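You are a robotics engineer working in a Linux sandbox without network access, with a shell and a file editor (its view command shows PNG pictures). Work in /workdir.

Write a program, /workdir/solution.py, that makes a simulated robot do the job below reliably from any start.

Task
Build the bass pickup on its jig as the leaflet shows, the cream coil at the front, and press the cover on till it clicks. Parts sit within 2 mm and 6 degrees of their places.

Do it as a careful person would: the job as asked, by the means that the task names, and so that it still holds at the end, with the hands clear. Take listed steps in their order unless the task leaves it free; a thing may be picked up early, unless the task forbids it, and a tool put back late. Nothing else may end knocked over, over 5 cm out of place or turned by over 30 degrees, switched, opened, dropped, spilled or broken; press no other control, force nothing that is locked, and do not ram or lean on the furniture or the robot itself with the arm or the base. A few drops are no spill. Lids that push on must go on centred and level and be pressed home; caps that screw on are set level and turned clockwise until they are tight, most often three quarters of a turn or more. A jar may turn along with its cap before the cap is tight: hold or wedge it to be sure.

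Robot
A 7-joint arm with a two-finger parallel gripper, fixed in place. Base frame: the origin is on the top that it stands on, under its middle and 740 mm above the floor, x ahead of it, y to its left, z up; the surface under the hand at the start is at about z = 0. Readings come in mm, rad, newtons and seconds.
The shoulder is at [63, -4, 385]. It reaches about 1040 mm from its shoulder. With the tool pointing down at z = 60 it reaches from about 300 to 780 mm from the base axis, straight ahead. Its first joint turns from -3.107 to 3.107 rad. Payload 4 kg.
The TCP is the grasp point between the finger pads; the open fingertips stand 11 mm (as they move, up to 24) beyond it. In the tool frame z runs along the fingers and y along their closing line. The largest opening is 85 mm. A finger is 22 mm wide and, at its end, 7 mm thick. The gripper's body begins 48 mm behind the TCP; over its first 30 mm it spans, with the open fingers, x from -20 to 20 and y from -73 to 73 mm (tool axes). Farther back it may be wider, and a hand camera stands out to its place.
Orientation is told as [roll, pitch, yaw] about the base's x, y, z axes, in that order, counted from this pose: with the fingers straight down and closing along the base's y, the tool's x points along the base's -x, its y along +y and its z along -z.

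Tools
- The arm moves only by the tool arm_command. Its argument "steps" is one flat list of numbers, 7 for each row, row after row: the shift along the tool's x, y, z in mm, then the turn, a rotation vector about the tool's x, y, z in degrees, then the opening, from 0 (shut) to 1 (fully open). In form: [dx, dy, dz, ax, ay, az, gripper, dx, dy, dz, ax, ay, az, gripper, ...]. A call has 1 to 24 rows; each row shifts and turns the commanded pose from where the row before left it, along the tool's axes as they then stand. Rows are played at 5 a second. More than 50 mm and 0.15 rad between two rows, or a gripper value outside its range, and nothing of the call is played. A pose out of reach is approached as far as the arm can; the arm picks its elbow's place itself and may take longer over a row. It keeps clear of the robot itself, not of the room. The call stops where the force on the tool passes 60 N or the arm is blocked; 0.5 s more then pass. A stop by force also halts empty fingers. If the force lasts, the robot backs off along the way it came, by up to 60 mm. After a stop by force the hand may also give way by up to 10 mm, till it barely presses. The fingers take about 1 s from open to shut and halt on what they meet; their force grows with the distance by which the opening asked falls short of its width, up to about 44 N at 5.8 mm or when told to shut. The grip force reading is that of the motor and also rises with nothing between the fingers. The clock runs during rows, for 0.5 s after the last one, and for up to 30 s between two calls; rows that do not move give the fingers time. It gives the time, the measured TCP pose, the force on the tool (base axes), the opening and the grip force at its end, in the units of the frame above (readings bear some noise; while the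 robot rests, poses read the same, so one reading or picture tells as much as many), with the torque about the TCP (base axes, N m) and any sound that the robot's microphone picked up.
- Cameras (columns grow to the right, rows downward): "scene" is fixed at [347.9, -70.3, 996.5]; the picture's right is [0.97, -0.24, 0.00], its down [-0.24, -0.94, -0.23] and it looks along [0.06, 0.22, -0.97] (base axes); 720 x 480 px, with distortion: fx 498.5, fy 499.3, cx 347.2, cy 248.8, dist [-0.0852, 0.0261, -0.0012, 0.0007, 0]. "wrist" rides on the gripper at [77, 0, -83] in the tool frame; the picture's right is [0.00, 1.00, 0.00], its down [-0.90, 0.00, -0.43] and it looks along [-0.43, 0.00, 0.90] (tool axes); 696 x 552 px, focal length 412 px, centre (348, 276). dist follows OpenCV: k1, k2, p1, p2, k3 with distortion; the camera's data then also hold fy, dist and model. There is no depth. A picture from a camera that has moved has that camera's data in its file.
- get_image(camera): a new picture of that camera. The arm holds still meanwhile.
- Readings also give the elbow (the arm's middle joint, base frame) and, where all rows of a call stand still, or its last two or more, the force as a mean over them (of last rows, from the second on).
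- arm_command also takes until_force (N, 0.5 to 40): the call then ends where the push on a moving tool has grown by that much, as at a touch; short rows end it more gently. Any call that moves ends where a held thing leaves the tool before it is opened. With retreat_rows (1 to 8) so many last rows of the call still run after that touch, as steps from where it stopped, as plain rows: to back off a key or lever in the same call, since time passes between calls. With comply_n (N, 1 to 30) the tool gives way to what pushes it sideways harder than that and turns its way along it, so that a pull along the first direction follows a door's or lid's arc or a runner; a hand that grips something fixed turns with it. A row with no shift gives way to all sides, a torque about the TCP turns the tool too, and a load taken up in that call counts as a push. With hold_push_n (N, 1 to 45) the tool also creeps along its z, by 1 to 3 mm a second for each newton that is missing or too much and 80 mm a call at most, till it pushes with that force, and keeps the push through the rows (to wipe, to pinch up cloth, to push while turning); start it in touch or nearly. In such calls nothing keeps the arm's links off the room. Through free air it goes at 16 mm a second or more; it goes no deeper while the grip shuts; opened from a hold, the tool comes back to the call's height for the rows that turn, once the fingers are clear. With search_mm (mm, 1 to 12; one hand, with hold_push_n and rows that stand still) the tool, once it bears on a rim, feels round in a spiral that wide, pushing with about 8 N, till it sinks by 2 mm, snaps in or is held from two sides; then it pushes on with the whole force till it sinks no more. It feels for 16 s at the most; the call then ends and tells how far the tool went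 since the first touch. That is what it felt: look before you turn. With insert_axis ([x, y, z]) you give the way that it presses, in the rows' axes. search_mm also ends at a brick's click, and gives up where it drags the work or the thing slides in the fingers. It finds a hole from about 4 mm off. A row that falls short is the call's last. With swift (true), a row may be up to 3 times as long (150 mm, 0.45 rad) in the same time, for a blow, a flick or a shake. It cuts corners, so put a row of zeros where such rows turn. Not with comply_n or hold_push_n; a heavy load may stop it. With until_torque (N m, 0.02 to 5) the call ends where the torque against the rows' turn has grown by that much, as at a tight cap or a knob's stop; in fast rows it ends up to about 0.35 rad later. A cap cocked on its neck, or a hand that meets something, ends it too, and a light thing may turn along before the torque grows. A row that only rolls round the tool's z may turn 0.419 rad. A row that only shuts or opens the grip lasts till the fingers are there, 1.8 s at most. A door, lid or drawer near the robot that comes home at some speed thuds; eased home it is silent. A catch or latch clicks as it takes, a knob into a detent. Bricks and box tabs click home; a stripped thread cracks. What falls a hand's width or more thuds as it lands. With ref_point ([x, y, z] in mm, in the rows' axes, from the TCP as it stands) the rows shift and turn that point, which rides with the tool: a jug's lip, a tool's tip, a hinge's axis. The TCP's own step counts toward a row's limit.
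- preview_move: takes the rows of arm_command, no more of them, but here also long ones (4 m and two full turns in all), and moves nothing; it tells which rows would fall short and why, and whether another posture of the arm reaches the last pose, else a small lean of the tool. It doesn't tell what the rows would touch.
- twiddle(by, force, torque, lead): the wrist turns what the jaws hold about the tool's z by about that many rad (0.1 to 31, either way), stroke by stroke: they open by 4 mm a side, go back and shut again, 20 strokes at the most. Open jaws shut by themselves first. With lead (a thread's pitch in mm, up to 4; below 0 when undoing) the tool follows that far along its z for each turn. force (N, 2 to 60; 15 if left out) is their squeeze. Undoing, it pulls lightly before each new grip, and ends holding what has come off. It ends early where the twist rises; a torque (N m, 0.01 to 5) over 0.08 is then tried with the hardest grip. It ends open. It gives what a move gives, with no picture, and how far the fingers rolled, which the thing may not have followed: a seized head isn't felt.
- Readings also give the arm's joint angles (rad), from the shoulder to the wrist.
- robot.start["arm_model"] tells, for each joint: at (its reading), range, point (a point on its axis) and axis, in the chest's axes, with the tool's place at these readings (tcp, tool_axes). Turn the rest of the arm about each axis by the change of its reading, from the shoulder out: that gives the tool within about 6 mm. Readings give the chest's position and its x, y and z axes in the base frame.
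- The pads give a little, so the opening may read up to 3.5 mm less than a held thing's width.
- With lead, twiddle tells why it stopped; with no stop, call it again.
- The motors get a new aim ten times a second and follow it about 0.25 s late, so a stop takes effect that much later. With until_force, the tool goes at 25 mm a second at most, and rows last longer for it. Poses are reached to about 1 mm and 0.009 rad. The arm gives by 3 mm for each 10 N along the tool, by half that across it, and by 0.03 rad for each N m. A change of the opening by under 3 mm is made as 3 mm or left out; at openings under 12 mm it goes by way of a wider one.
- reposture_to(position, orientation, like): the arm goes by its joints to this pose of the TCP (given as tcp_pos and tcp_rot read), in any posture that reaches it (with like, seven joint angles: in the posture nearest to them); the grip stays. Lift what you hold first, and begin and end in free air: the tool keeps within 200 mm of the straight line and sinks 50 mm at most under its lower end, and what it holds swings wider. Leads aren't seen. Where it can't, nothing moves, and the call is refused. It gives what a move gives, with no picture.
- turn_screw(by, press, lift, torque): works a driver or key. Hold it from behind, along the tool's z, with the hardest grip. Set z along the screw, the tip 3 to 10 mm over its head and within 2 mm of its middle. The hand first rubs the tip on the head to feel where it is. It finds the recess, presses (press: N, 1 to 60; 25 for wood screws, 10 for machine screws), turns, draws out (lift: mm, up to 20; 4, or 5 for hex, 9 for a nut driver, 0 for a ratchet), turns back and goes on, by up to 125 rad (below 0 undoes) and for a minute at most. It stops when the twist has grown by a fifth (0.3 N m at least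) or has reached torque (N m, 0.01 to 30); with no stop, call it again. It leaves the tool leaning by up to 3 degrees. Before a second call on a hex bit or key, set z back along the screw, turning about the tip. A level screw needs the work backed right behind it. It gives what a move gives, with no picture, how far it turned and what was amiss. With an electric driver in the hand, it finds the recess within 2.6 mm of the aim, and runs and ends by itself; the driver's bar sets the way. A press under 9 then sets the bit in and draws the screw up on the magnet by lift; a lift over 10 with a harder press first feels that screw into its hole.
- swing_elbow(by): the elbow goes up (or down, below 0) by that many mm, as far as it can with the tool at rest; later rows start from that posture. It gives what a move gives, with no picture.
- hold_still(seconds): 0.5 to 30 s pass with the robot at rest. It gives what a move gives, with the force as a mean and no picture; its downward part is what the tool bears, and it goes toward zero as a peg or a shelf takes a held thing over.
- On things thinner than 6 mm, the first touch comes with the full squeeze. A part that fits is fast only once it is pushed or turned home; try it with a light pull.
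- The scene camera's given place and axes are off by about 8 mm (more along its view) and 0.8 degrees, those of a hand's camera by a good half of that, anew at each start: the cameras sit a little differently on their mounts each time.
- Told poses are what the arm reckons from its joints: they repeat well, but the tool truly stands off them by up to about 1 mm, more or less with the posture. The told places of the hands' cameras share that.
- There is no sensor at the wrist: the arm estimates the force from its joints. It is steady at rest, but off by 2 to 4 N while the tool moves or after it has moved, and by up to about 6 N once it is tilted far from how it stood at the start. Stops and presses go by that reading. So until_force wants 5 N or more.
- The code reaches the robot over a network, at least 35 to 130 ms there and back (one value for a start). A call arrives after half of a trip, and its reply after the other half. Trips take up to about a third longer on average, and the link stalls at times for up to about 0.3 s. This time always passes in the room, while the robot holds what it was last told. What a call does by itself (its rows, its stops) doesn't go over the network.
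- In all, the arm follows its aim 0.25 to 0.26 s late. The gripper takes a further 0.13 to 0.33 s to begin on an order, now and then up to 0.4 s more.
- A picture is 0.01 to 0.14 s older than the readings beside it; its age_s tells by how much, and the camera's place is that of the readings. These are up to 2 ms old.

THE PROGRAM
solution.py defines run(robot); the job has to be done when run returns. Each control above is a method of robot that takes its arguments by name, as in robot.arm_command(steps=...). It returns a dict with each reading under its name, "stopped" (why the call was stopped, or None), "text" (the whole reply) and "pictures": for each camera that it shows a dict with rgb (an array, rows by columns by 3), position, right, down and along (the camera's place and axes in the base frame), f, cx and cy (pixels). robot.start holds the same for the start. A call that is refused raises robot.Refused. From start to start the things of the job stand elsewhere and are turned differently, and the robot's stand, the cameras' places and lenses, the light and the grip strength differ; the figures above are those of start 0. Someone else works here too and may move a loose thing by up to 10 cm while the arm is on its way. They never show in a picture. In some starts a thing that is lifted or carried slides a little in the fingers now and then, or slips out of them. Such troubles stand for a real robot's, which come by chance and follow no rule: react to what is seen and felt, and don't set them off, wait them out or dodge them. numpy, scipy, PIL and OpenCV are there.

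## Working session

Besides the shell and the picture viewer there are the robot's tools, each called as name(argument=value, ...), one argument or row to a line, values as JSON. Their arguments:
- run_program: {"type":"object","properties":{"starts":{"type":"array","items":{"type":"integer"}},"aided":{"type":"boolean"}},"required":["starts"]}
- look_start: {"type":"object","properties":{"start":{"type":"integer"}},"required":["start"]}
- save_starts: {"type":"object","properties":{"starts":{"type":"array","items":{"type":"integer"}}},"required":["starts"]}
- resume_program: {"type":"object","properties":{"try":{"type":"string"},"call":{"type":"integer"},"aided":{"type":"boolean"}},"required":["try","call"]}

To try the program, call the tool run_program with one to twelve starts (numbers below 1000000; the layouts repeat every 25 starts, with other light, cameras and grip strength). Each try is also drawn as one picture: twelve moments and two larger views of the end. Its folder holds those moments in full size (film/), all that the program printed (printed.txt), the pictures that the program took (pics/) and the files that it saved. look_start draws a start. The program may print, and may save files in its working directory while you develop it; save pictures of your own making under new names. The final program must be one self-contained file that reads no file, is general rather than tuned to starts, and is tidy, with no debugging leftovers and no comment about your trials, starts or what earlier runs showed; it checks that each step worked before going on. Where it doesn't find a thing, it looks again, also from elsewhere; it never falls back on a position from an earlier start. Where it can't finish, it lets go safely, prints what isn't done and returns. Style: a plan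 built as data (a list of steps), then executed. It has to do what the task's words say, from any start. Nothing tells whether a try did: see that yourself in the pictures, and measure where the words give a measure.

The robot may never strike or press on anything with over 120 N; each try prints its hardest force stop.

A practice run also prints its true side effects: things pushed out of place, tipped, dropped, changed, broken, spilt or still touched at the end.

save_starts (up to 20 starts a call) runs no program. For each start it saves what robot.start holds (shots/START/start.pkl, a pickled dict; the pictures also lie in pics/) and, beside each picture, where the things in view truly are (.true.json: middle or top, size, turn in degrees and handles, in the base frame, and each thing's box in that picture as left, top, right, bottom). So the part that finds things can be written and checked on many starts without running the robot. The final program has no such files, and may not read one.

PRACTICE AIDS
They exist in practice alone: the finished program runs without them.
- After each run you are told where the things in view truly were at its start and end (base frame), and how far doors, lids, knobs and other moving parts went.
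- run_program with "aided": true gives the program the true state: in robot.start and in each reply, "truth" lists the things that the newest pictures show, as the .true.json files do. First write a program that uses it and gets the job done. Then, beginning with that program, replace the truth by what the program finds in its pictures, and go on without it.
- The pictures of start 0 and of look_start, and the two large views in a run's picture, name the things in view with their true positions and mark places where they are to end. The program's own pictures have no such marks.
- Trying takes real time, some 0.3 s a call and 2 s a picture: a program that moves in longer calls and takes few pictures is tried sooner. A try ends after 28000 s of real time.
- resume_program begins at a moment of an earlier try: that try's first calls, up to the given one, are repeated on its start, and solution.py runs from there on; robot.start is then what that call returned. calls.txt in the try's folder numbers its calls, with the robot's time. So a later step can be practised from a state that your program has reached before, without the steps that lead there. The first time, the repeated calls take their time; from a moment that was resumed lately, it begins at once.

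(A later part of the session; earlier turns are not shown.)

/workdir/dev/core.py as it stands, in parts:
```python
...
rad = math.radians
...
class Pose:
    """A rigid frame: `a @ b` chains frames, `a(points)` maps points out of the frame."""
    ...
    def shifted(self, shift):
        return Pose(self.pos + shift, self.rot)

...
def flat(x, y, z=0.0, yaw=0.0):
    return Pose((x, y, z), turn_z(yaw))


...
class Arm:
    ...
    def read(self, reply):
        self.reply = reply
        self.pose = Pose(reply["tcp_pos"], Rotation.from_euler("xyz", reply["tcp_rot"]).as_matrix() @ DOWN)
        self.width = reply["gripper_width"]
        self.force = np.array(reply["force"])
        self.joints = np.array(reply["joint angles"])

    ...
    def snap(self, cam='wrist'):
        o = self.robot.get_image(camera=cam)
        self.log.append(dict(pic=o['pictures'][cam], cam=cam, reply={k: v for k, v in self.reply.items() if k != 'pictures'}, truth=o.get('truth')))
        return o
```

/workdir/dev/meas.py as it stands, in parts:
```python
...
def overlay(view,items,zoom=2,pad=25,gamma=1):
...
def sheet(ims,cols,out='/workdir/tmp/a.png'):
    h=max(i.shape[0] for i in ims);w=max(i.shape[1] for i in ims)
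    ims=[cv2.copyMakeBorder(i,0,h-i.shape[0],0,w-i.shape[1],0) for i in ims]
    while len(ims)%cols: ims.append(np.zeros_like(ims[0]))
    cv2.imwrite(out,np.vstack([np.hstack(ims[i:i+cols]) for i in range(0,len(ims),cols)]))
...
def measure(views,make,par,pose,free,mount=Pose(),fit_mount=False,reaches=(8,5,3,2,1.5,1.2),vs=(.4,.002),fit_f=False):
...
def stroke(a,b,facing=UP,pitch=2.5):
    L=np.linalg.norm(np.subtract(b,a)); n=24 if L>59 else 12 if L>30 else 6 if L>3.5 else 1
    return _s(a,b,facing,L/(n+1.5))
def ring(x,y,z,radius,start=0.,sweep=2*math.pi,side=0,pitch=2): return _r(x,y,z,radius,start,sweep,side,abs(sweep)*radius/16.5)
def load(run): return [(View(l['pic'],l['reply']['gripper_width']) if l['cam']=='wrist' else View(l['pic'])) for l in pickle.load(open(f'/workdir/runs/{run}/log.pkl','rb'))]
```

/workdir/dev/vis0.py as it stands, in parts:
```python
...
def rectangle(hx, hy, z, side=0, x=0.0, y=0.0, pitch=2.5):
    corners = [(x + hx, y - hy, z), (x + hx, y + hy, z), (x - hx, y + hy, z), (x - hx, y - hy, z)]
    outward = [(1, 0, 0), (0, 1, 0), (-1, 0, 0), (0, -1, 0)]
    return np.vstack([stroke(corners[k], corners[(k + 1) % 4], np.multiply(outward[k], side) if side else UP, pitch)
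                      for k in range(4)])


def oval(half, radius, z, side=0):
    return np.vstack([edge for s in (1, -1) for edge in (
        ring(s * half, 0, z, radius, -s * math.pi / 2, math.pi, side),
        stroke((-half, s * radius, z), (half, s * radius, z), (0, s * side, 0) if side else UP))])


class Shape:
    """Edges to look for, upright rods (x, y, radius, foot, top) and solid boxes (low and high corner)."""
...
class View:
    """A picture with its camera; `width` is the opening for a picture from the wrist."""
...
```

View /workdir/tmp/a.png

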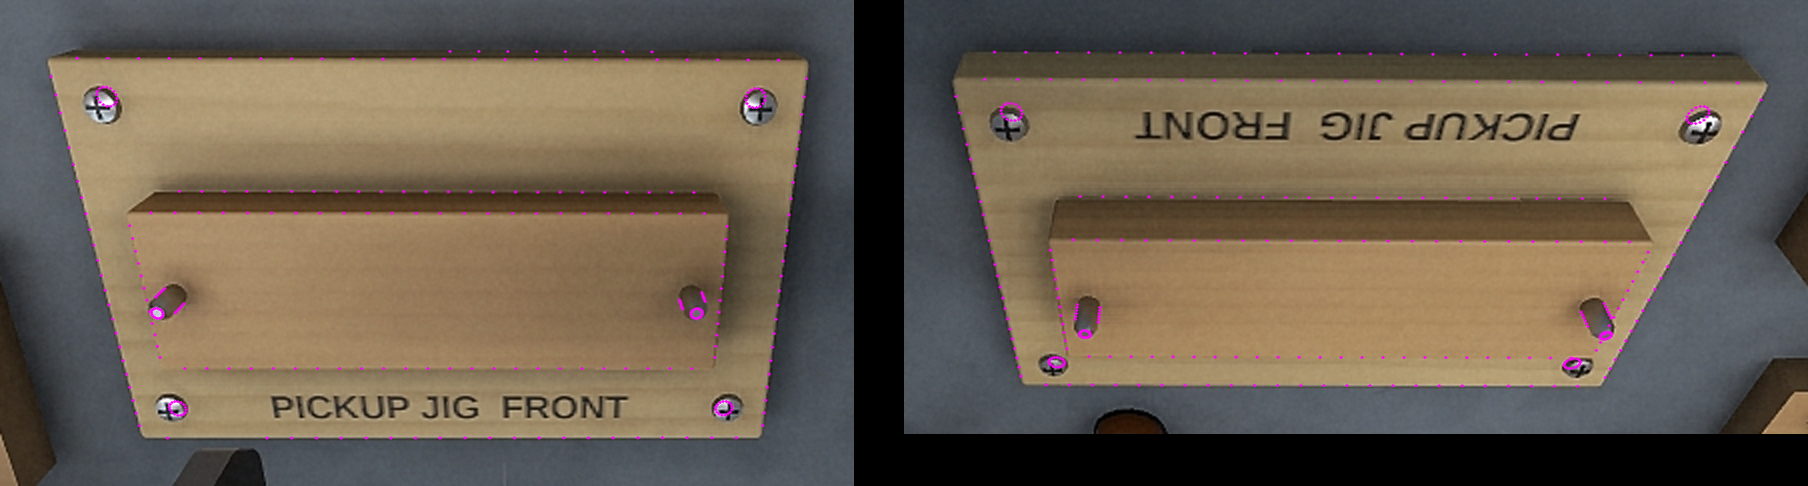

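```bash
cd /workdir; cat > tmp/m2.py <<'E'
exec(open('/workdir/dev/meas.py').read())
V=load('008_start9')
m=Pose(*pickle.load(open('/workdir/tmp/mount9.pkl','rb')))
def jig(p):
    return Shape([rectangle(p['a'],p['b'],p['h']),rectangle(p['c'],p['d'],p['H']),rectangle(p['c'],p['d'],p['h'],1),rectangle(p['a'],p['b'],0,1)]+[ring(sx*p['sx'],sy*p['sy'],p['sz'],p['sr']) for sx in(1,-1) for sy in(1,-1)]+[ring(s*p['px'],0,p['pt'],p['ptr']) for s in(1,-1)],rods=[(s*p['px'],0,p['pr'],p['H']+.3,p['H']+6.5) for s in(1,-1)])
par={'a': 81.34, 'b': 48.7, 'h': 10.73, 'c': 63.9, 'd': 19.05, 'H': 25.2, 'sx': 72.3, 'sy': 39.7, 'sz': 11.2, 'sr': 4, 'px': 57.07, 'pr': 2.55, 'pt': 34.77, 'ptr': 1.18,'lock':[0,0,0]}
K=lambda par:[k for k in par if k!='lock']
sh,po,p,m=measure(V[:11],jig,par,flat(320.39,230.71,.87),K(par),mount=m,fit_mount=True,reaches=(3,2,1.5))
pickle.dump((m.pos,m.rot),open('/workdir/tmp/mount9.pkl','wb'))
def plate(p):
    e=[rectangle(p['a'],p['b'],p['t']),rectangle(p['a'],p['b'],0,1),rectangle(p['a1'],p['b1'],p['T']),rectangle(p['ca'],p['cb'],p['T'])]
    e+=[rectangle(p['ca'],p['cb'],p['fl'],-1)]
    for s in (1,-1):
        e+=[rectangle(p['sa'],p['sb'],p['T'],y=s*p['sy']),ring(s*p['hx'],0,p['et'],p['hr']),stroke((s*p['L'],-p['e'],p['et']),(s*p['L'],p['e'],p['et']))]
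        e+=[stroke((s*(p['a']+1),q*p['e'],p['et']),(s*p['L'],q*p['e'],p['et'])) for q in (1,-1)]
        e+=[ring(k*p['pitch'],s*p['row'],p['T'],p['r']) for k in (-1.5,-.5,.5,1.5)]
        e+=[ring(s*p['px'],q*p['py'],p['pt'],p['ptr']) for q in (1,-1)]
    return Shape(e,rods=[(s*p['px'],q*p['py'],p['pr'],p['T']+.5,15.5) for s in(1,-1) for q in(1,-1)])
par=dict(a=47,b=27.3,t=2,a1=44,b1=24,T=4.5,ca=41,cb=5.3,fl=2,sa=41,sb=3,sy=20,hx=57.07,et=2,hr=2.9,L=63,e=8,pitch=19,row=11.2,r=5.2,px=38.5,py=11.2,pt=19,ptr=.7,pr=1.3,lock=[0,1,1])
vs=V[11:19]
sh,po,p,_=measure(vs,plate,par,flat(359,99,.8),[],mount=m,reaches=(8,5,3))
sh,po,p,_=measure(vs,plate,par,po,K(par),mount=m,reaches=(3,2,2,1.5,1.2))
sheet([overlay(vs[i],[(sh,po)],3.5,10) for i in (1,7)],1)
E
time python3 tmp/m2.py
```

```text
{'a': 81.02, 'b': 48.5, 'h': 10.65, 'c': 63.68, 'd': 18.99, 'H': 25.07, 'sx': 71.3, 'sy': 38.77, 'sz': 12.48, 'sr': 3.37, 'px': 56.88, 'pr': 2.55, 'pt': 34.62, 'ptr': 1.18}
pose [320.48 230.67   0.97] [-0.01 -0.03 -0.03] mount [-2.84 -0.06  0.99] [ 0.32  0.31 -0.13] f -0.0
view corr rms [0.03 0.04 0.09] [0.01 0.01 0.01] med res 0.137
{}
pose [359.53  99.85   2.93] [-0.    0.   -0.28] mount [-2.84 -0.06  0.99] [ 0.32  0.31 -0.13] f 0.0
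view corr rms [0.4  0.4  0.24] [0.04 0.06 0.04] med res 0.616
{'a': 48.37, 'b': 27.54, 't': 1.14, 'a1': 44.9, 'b1': 24.38, 'T': 4.02, 'ca': 41.91, 'cb': 5.52, 'fl': 1.05, 'sa': 41.93, 'sb': 3.79, 'sy': 20.6, 'hx': 57.08, 'et': 1.09, 'hr': 2.76, 'L': 64.27, 'e': 8.2, 'pitch': 19.38, 'row': 11.89, 'r': 5.08, 'px': 39.09, 'py': 11.25, 'pt': 18.21, 'ptr': 0.33, 'pr': 0.72}
pose [359.86  99.81   2.62] [-0.   -0.   -0.33] mount [-2.84 -0.06  0.99] [ 0.32  0.31 -0.13] f -0.0
view corr rms [0.07 0.07 0.12] [0.02 0.01 0.01] med res 0.203
real	0m43.104s
user	0m51.671s
sys	0m0.491s
```

View /workdir/tmp/a.png

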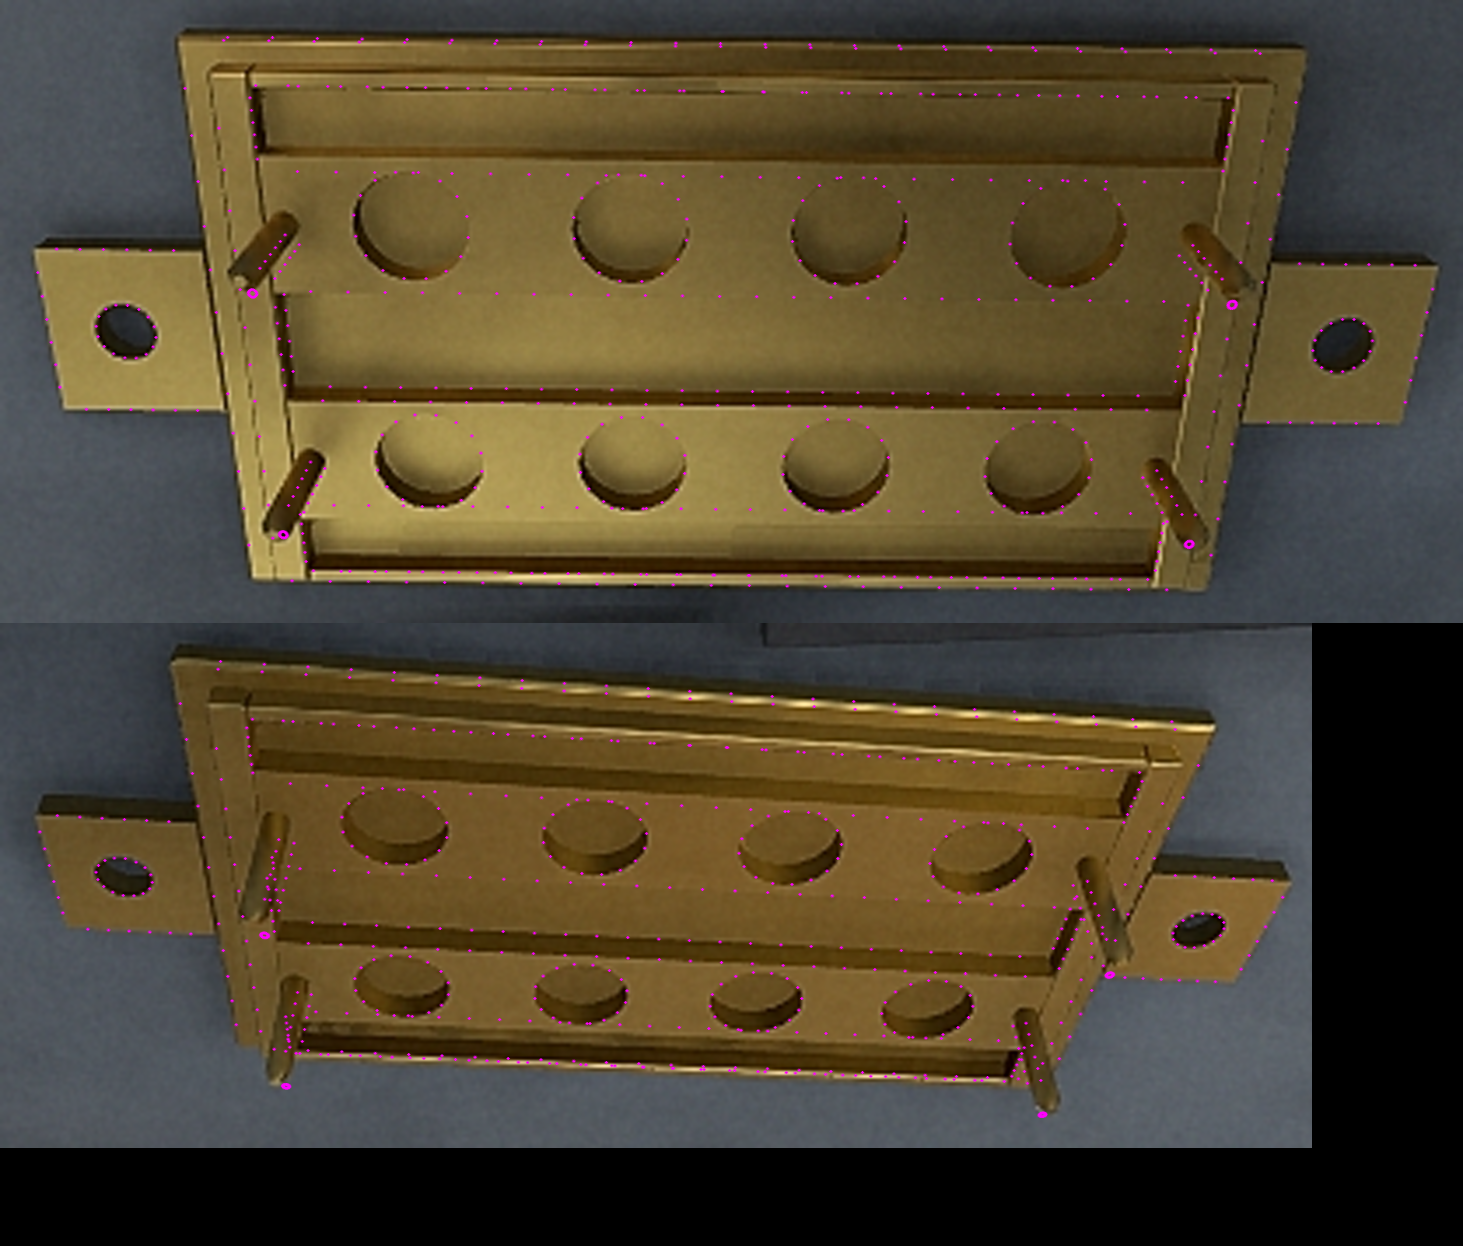

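```bash
cd /workdir; cat > tmp/m3.py <<'E'
exec(open('/workdir/dev/meas.py').read())
V=load('008_start9')
m=Pose(*pickle.load(open('/workdir/tmp/mount9.pkl','rb')))
K=lambda par:[k for k in par if k!='lock']
s=open('/workdir/tmp/m2.py').read(); exec(s[s.index('def plate'):s.index('par=dict(a=47')])
par={'a': 48.37, 'b': 27.6, 't': 2.5, 'a1': 44.9, 'b1': 25.3, 'T': 5.4, 'ca': 41.91, 'cb': 5.52, 'fl': 2.45, 'sa': 41.93, 'sb': 2.9, 'sy': 21.2, 'hx': 57.08, 'et': 2.5, 'hr': 2.76, 'L': 64.27, 'e': 8.2, 'pitch': 19.38, 'row': 11.89, 'r': 5.08, 'px': 39.6, 'py': 11.89, 'pt': 19.3, 'ptr': 0.6, 'pr': 1.3,'lock':[0,1,1]}
vs=V[11:19]
sh,po,p,_=measure(vs,plate,par,flat(359.86,99.81,1.2,rad(-.33)),K(par),mount=m,reaches=(1.5,1.5,1.2))
ims=[overlay(vs[7],[(sh,po)],3,10)]
def coil(p):
    return Shape([oval(p['half'],p['R'],p['h']),oval(p['half'],p['R'],0,1)]+[ring(k*p['pitch'],0,p['h'],p['r']) for k in (-1.5,-.5,.5,1.5)]+[ring(s*p['px'],0,p['h'],p['pr']) for s in (1,-1)])
par=dict(half=32.5,R=11,h=11,pitch=19.3,r=5.2,px=39.3,pr=1.6,lock=[0,1,1])
for vs,po in ((V[26:30],flat(450,337,.8,rad(-13))),(V[30:34],flat(365,347,.8,rad(-75)))):
    sh,po,p,_=measure(vs,coil,par,po,[],mount=m,reaches=(5,3))
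    sh,po,p,_=measure(vs,coil,par,po,K(par),mount=m,reaches=(3,2,1.5))
    ims.append(overlay(vs[3],[(sh,po)],3,10,.7))
def cover(p): return Shape([rectangle(p['a'],p['b'],p['h']),rectangle(p['c'],p['d'],p['h']),rectangle(p['a'],p['b'],0,1)])
par=dict(a=46.5,b=27,h=23,c=43,d=23.5,lock=[0,1,1]); vs=V[22:26]
sh,po,p,_=measure(vs,cover,par,flat(527,241,.8),K(par),mount=m,reaches=(6,5,3,2,1.5))
ims.append(overlay(vs[3],[(sh,po)],2.6,10,.7))
def bar(p): return Shape([rectangle(p['a'],p['b'],p['h']),rectangle(p['a'],p['b'],0,1)])
par=dict(a=40.5,b=5,h=10,lock=[0,1,1])
sh,po,p,_=measure(V[19:22],bar,par,flat(317,51,.8,rad(7)),K(par),mount=m,reaches=(6,5,3,2,1.5))
def pole(p): return Shape([ring(0,0,p['h'],p['r'])],rods=[(0,0,p['R'],1,21)])
par=dict(h=23,r=4.5,R=4.8,lock=[1,1,1])
sh,po,p,_=measure(V[0:11]+V[22:26],pole,par,flat(438,232,.8),K(par),mount=m,reaches=(4,3,2,1.5))
sheet(ims,2)
E
time python3 tmp/m3.py
```

```text
{'a': 48.39, 'b': 27.48, 't': 3.38, 'a1': 44.9, 'b1': 25.5, 'T': 6.29, 'ca': 41.91, 'cb': 5.49, 'fl': 3.29, 'sa': 41.9, 'sb': 2.99, 'sy': 21.26, 'hx': 57.1, 'et': 3.27, 'hr': 2.76, 'L': 64.29, 'e': 8.2, 'pitch': 19.37, 'row': 11.88, 'r': 5.07, 'px': 40.28, 'py': 11.88, 'pt': 19.55, 'ptr': 0.46, 'pr': 1.31}
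pose [359.85  99.8    0.38] [-0.   -0.   -0.32] mount [-2.84 -0.06  0.99] [ 0.32  0.31 -0.13] f -0.0
view corr rms [0.07 0.07 0.11] [0.02 0.02 0.02] med res 0.161
{}
pose [451.02 337.36   2.57] [  0.     0.   -12.89] mount [-2.84 -0.06  0.99] [ 0.32  0.31 -0.13] f 0.0
view corr rms [0.2  0.57 0.25] [0.11 0.04 0.04] med res 0.548
{'half': 33.2, 'R': 11.52, 'h': 8.68, 'pitch': 19.37, 'r': 4.89, 'px': 40.26, 'pr': 1.57}
pose [450.96 338.1    2.87] [  0.     0.   -12.74] mount [-2.84 -0.06  0.99] [ 0.32  0.31 -0.13] f 0.0
view corr rms [0.08 0.13 0.15] [0.03 0.   0.01] med res 0.102
{}
pose [365.96 346.63   3.27] [  0.     0.   -74.99] mount [-2.84 -0.06  0.99] [ 0.32  0.31 -0.13] f 0.0
view corr rms [0.46 0.74 0.31] [0.14 0.08 0.04] med res 0.506
{'half': 33.14, 'R': 11.46, 'h': 7.07, 'pitch': 19.34, 'r': 4.91, 'px': 40.21, 'pr': 1.58}
pose [365.41 347.41   4.44] [  0.     0.   -74.98] mount [-2.84 -0.06  0.99] [ 0.32  0.31 -0.13] f 0.0
view corr rms [0.12 0.04 0.11] [0.01 0.02 0.01] med res 0.11
{'a': 47.6, 'b': 27.81, 'h': 23.47, 'c': 43.3, 'd': 22.35}
pose [528.53 242.26   0.05] [ 0.   0.  -0.4] mount [-2.84 -0.06  0.99] [ 0.32  0.31 -0.13] f 0.0
view corr rms [0.17 0.22 0.25] [0.05 0.03 0.02] med res 0.086
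{'a': 41.3, 'b': 5.05, 'h': 9.81}
pose [317.53  52.08   0.38] [ 0.   -0.    7.18] mount [-2.84 -0.06  0.99] [ 0.32  0.31 -0.13] f 0.0
view corr rms [0.08 0.04 0.03] [0.   0.01 0.  ] med res 0.101
{'h': 23.6, 'r': 4.48, 'R': 4.73}
pose [438.76 232.29   0.8 ] [0.   0.   3.42] mount [-2.84 -0.06  0.99] [ 0.32  0.31 -0.13] f 0.0
view corr rms [0.15 0.18 0.05] [0.04 0.03 0.04] med res 0.292
real	0m26.026s
user	0m34.588s
sys	0m0.443s
```

View /workdir/tmp/a.png

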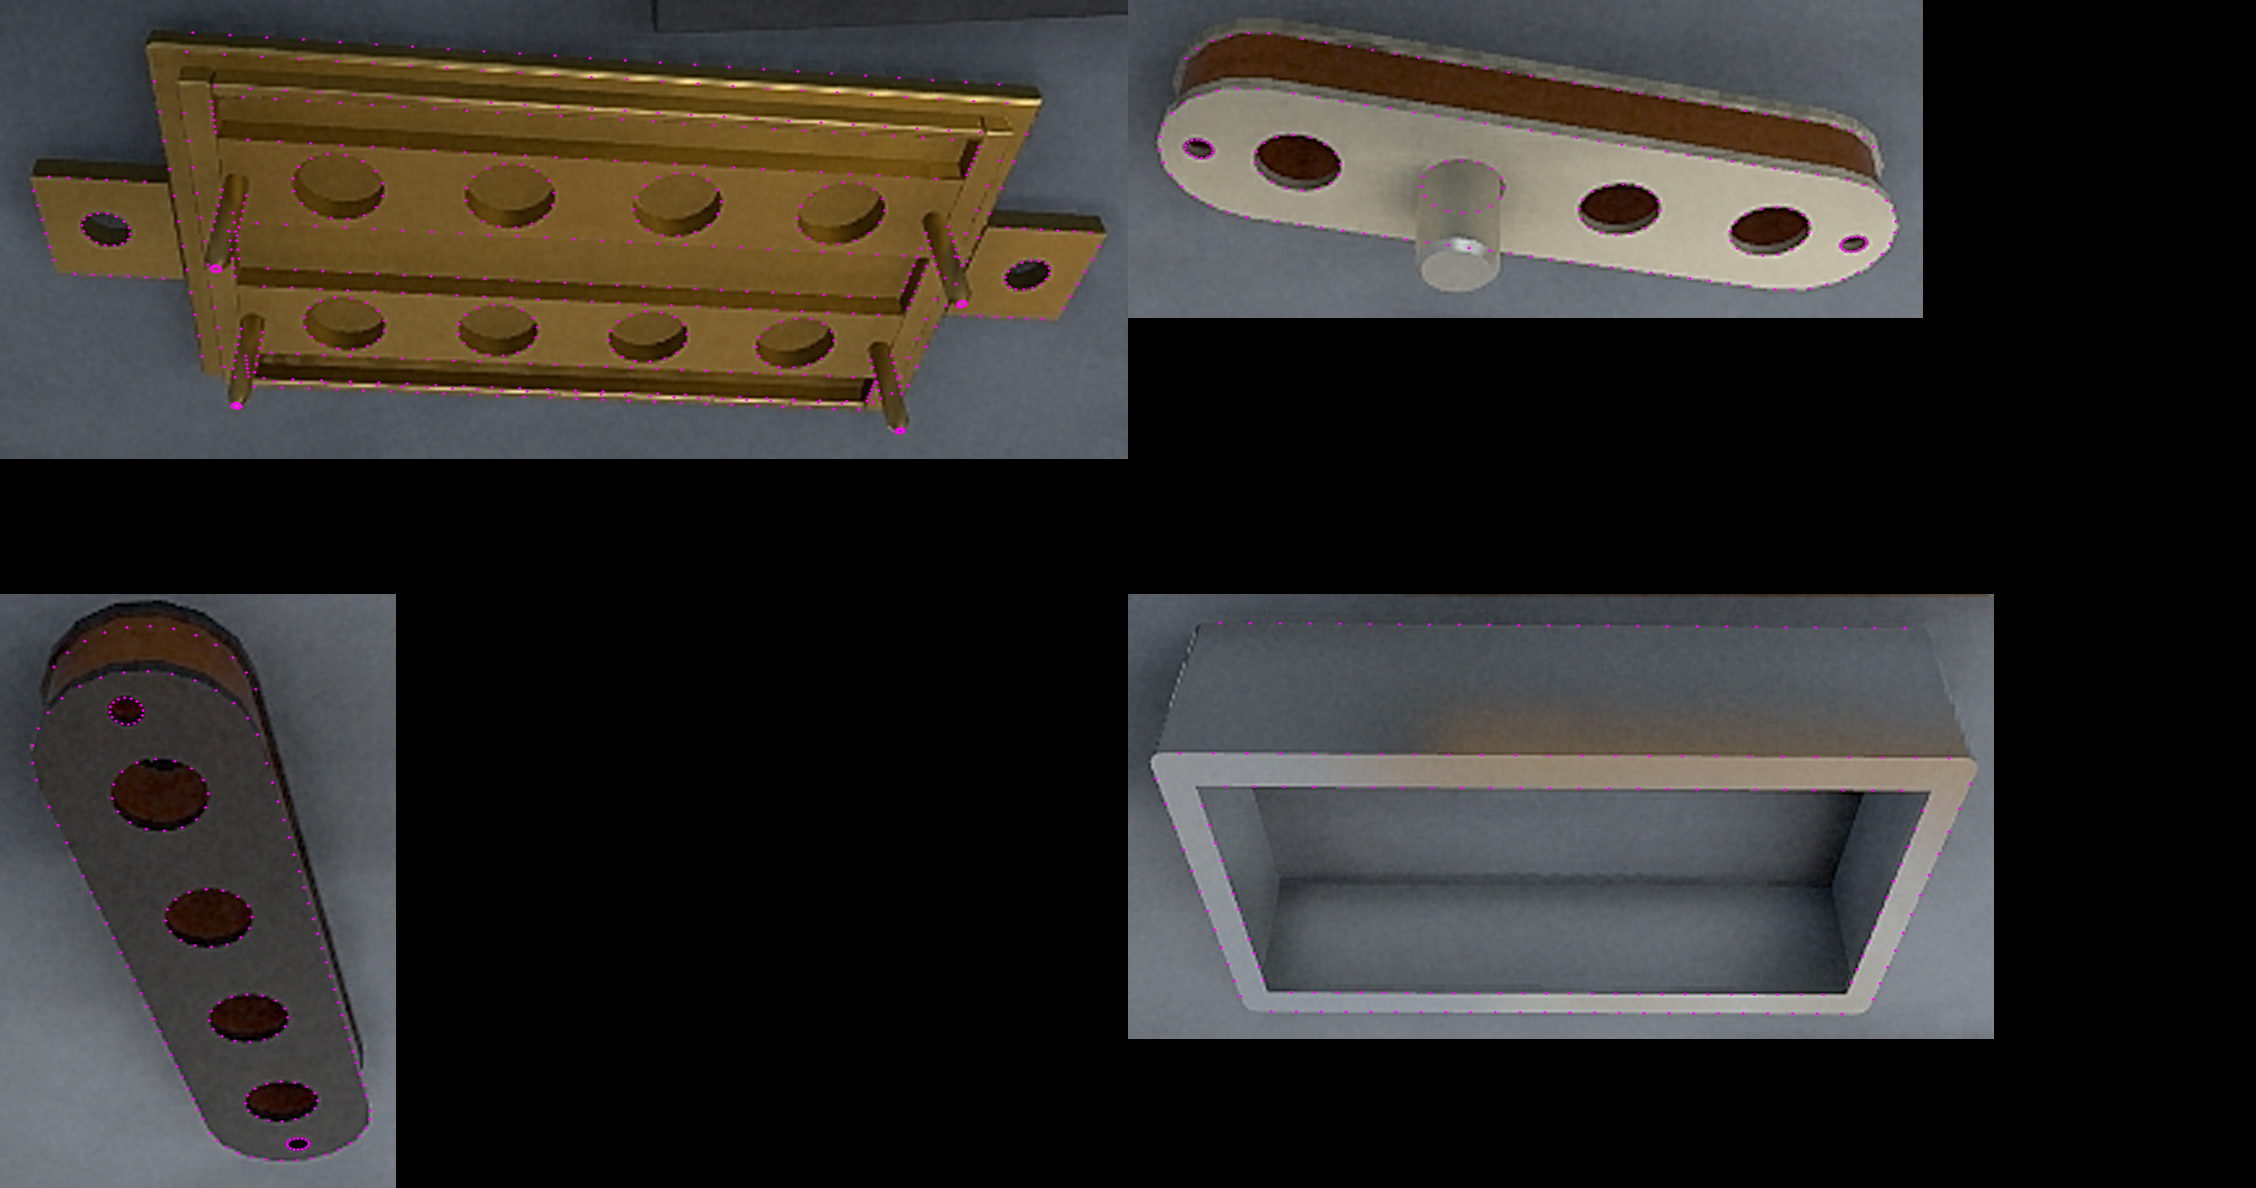

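```bash
cd /workdir; cat > tmp/m4.py <<'E'
exec(open('/workdir/dev/meas.py').read())
V=load('008_start9')
m=Pose(*pickle.load(open('/workdir/tmp/mount9.pkl','rb'))).shifted([0,0,3.7])
K=lambda par:[k for k in par if k!='lock']
s=open('/workdir/tmp/m2.py').read(); exec(s[s.index('def jig'):s.index('par={')]);exec(s[s.index('def plate'):s.index('par=dict(a=47')])
s=open('/workdir/tmp/m3.py').read(); exec(s[s.index('def coil'):s.index('par=dict(half')])
st=pickle.load(open('/workdir/shots/9/start.pkl','rb')); v0=View(st['pictures']['wrist'],85)
par={'a': 81.02, 'b': 48.5, 'h': 10.65, 'c': 63.68, 'd': 18.99, 'H': 25.07, 'sx': 71.3, 'sy': 38.77, 'sz': 12.48, 'sr': 3.9, 'px': 56.88, 'pr': 2.55, 'pt': 34.62, 'ptr': 1.18}
par={k:v*.981 for k,v in par.items()}; par['lock']=[0,0,0]
vs=[v0]+[V[i] for i in (0,2,3,5,6,8,9,10,11,12,13,16,23,27,31,36)]
sh,po,p,m=measure(vs,jig,par,flat(320.48,230.67,.97),K(par),mount=m,fit_mount=True,reaches=(4,3,2,1.5))
pickle.dump((m.pos,m.rot),open('/workdir/tmp/mount9b.pkl','wb'))
measure(vs,jig,p,po,K(par),mount=m,fit_mount=True,reaches=(1.5,1.5),fit_f=True)
par={'a': 48.39, 'b': 27.9, 't': 3., 'a1': 44.9, 'b1': 25.5, 'T': 6.0, 'ca': 41.91, 'cb': 5.49, 'fl': 3., 'sa': 41.9, 'sb': 2.99, 'sy': 21.26, 'hx': 57.1, 'et': 3., 'hr': 2.76, 'L': 64.29, 'e': 8.2, 'pitch': 19.37, 'row': 11.88, 'r': 5.07, 'px': 40.28, 'py': 11.88, 'pt': 19.55, 'ptr': 0.46, 'pr': 1.31}
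par={k:v*.981 for k,v in par.items()}; par['lock']=[0,1,1]
sh,po,p,_=measure(V[11:19],plate,par,flat(359.85,99.8,.6,rad(-.32)),K(par),mount=m,reaches=(2,1.5,1.2))
par={'half': 32.5, 'R': 11.3, 'h': 11, 'pitch': 19., 'r': 4.8, 'px': 39.5, 'pr': 1.54,'lock':[0,1,1]}
sh,po,p,_=measure(V[26:30],coil,par,flat(450.96,338.1,.5,rad(-12.74)),K(par),mount=m,reaches=(2,1.5,1.2))
def spacer(p): return Shape([rectangle(p['a'],p['b'],p['h'])])
par=dict(a=40.5,b=2.5,h=19,lock=[1,1,1])
for c in ((134,290),(132,358)):
  sh,po,p,_=measure(V[34:37],spacer,par,flat(*c,0,rad(1)),K(par),mount=m,reaches=(4,3,2,1.5))
for v in V: v.camera=v.told@m
sheet([overlay(V[i],[(sh,po),(sh,flat(134,290,0,rad(1)))],2,50) for i in (34,36)],2)
E
time python3 tmp/m4.py
```

```text
Traceback (most recent call last):
  File "/workdir/tmp/m4.py", line 11, in <module>
    sh,po,p,m=measure(vs,jig,par,flat(320.48,230.67,.97),K(par),mount=m,fit_mount=True,reaches=(4,3,2,1.5))
              ~~~~~~~^^^^^^^^^^^^^^^^^^^^^^^^^^^^^^^^^^^^^^^^^^^^^^^^^^^^^^^^^^^^^^^^^^^^^^^^^^^^^^^^^^^^^^
  File "<string>", line 35, in measure
  File "<string>", line 288, in edges_near
  File "<string>", line 288, in <genexpr>
  File "<string>", line 231, in sample
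cv2.error: OpenCV(4.12.0) /io/opencv/modules/imgproc/src/imgwarp.cpp:1703: error: (-215:Assertion failed) !_map1.empty() in function 'remap'


real	0m1.316s
user	0m1.108s
sys	0m0.316s
```

View /workdir/tmp/a.png

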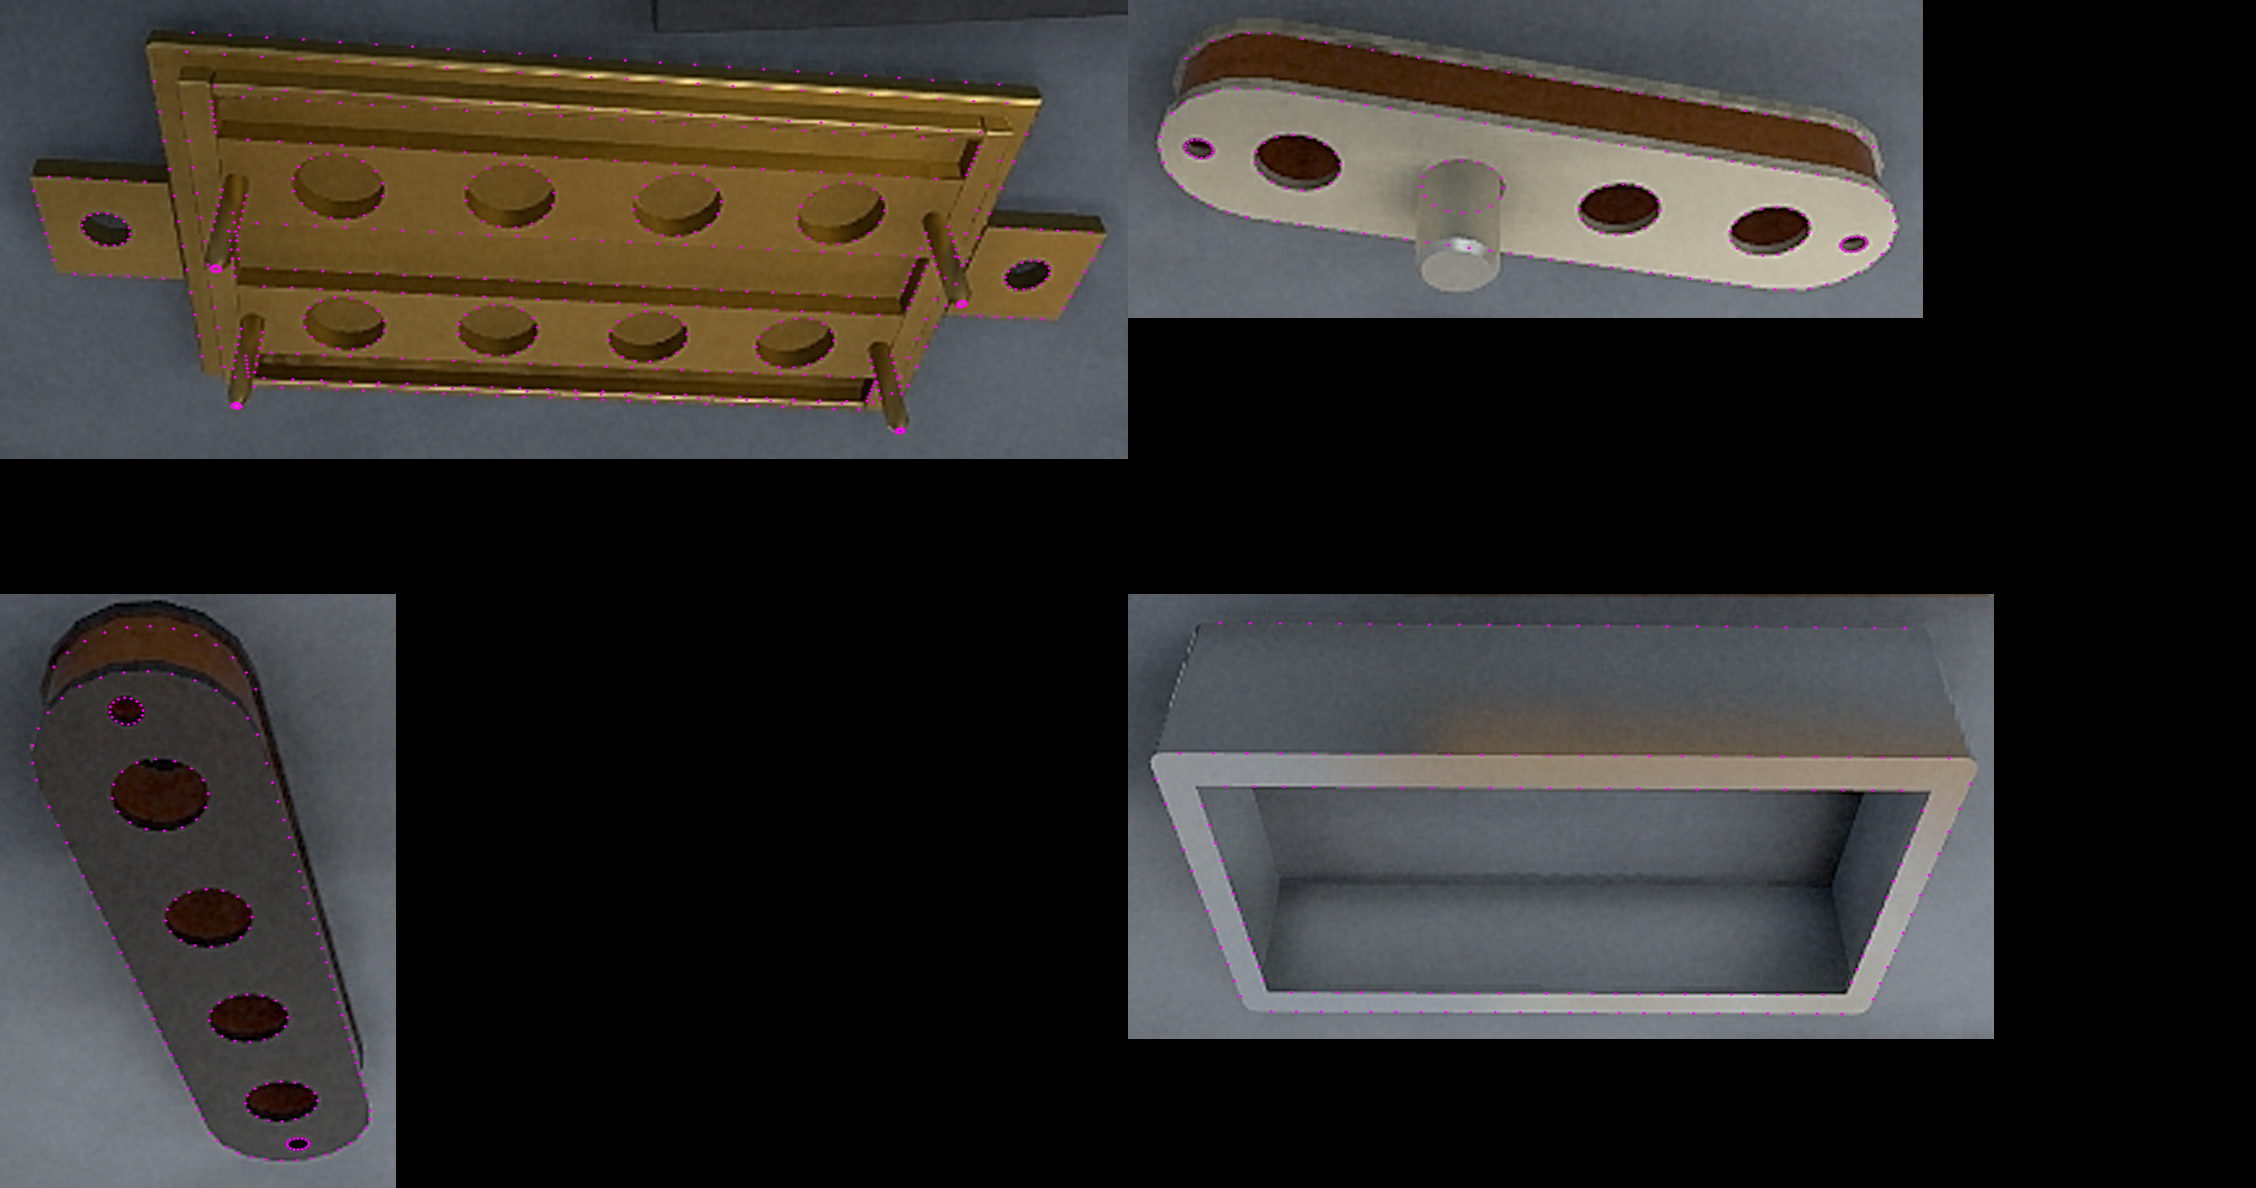

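```bash
cd /workdir; sed -i 's/^sh,po,p,m=measure(vs,jig,par,flat(320.48/vs=[v for v in vs if v.shows(flat(320.5,230.7)(jig(par).edges[:,:3])).mean()>.25]; print(len(vs))\n&/' tmp/m4.py; time python3 tmp/m4.py
```

```text
11
{'a': 79.77, 'b': 47.76, 'h': 10.62, 'c': 62.71, 'd': 18.68, 'H': 24.8, 'sx': 70.03, 'sy': 38.04, 'sz': 12.63, 'sr': 3.25, 'px': 55.99, 'pr': 2.52, 'pt': 34.24, 'ptr': 1.17}
pose [320.98 230.73   1.06] [ 0.01 -0.04 -0.06] mount [-2.71 -0.09  4.02] [ 0.32  0.28 -0.09] f -0.0
view corr rms [0.04 0.05 0.08] [0.01 0.01 0.01] med res 0.138
{'a': 79.83, 'b': 47.81, 'h': 10.53, 'c': 62.75, 'd': 18.7, 'H': 24.7, 'sx': 70.08, 'sy': 38.06, 'sz': 12.55, 'sr': 3.25, 'px': 56.02, 'pr': 2.52, 'pt': 34.15, 'ptr': 1.17}
pose [320.94 230.73   1.19] [ 0.02 -0.02 -0.07] mount [-2.72 -0.01  4.5 ] [ 0.34  0.28 -0.09] f -0.0035
view corr rms [0.04 0.05 0.06] [0.02 0.01 0.01] med res 0.137
{'a': 47.69, 'b': 27.27, 't': 2.32, 'a1': 44.0, 'b1': 25.0, 'T': 5.79, 'ca': 41.08, 'cb': 5.38, 'fl': 2.84, 'sa': 41.06, 'sb': 3.02, 'sy': 20.93, 'hx': 55.97, 'et': 2.83, 'hr': 2.71, 'L': 63.02, 'e': 8.04, 'pitch': 18.99, 'row': 11.65, 'r': 4.97, 'px': 39.47, 'py': 11.64, 'pt': 18.79, 'ptr': 0.45, 'pr': 1.29}
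pose [359.85  99.72   0.62] [-0.   -0.   -0.37] mount [-2.71 -0.09  4.02] [ 0.32  0.28 -0.09] f -0.0
view corr rms [0.07 0.08 0.11] [0.02 0.01 0.01] med res 0.163
{'half': 32.6, 'R': 11.3, 'h': 10.98, 'pitch': 19.01, 'r': 4.8, 'px': 39.52, 'pr': 1.53}
pose [451.07 338.09   0.42] [ -0.    -0.   -12.78] mount [-2.71 -0.09  4.02] [ 0.32  0.28 -0.09] f -0.0
view corr rms [0.08 0.08 0.04] [0.01 0.02 0.  ] med res 0.09
{'a': 40.34, 'b': 2.4, 'h': 19.06}
pose [134.64 290.58   0.  ] [ 0.   -0.    1.32] mount [-2.71 -0.09  4.02] [ 0.32  0.28 -0.09] f -0.0
view corr rms [0.03 0.05 0.02] [0.01 0.01 0.  ] med res 0.057
{'a': 40.39, 'b': 2.42, 'h': 18.92}
pose [133.03 358.68  -0.  ] [0.   0.   1.37] mount [-2.71 -0.09  4.02] [ 0.32  0.28 -0.09] f -0.0
view corr rms [0.06 0.06 0.01] [0.01 0.01 0.  ] med res 0.056
real	0m38.357s
user	0m45.257s
sys	0m0.404s
```

```bash
cd /workdir
cat > tmp/c1.py <<'E'
import pickle,cv2,numpy as np
ims=[]
for i in (0,2,10,15,19,21):
    s=pickle.load(open(f'/workdir/shots/{i}/start.pkl','rb'))
    im=cv2.GaussianBlur(s['pictures']['scene']['rgb'].astype(np.float32),(0,0),1)
    L=np.log(im+8); a=L[...,0]-L[...,1]; b=L[...,1]-L[...,2]
    H=np.histogram2d(b.ravel(),a.ravel(),bins=320,range=[[-.4,1.2],[-.4,1.2]])[0]
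    h=cv2.applyColorMap((np.clip(np.log1p(H)*40,0,255)).astype(np.uint8)[::-1],cv2.COLORMAP_INFERNO)
    for k in range(0,320,40): h[319-k,::4]=128; h[::4,k]=128
    ims.append(h)
cv2.imwrite('/workdir/tmp/a.png',np.vstack([np.hstack(ims[:3]),np.hstack(ims[3:])]))
E
python3 tmp/c1.py
```

```text
(no output)
```

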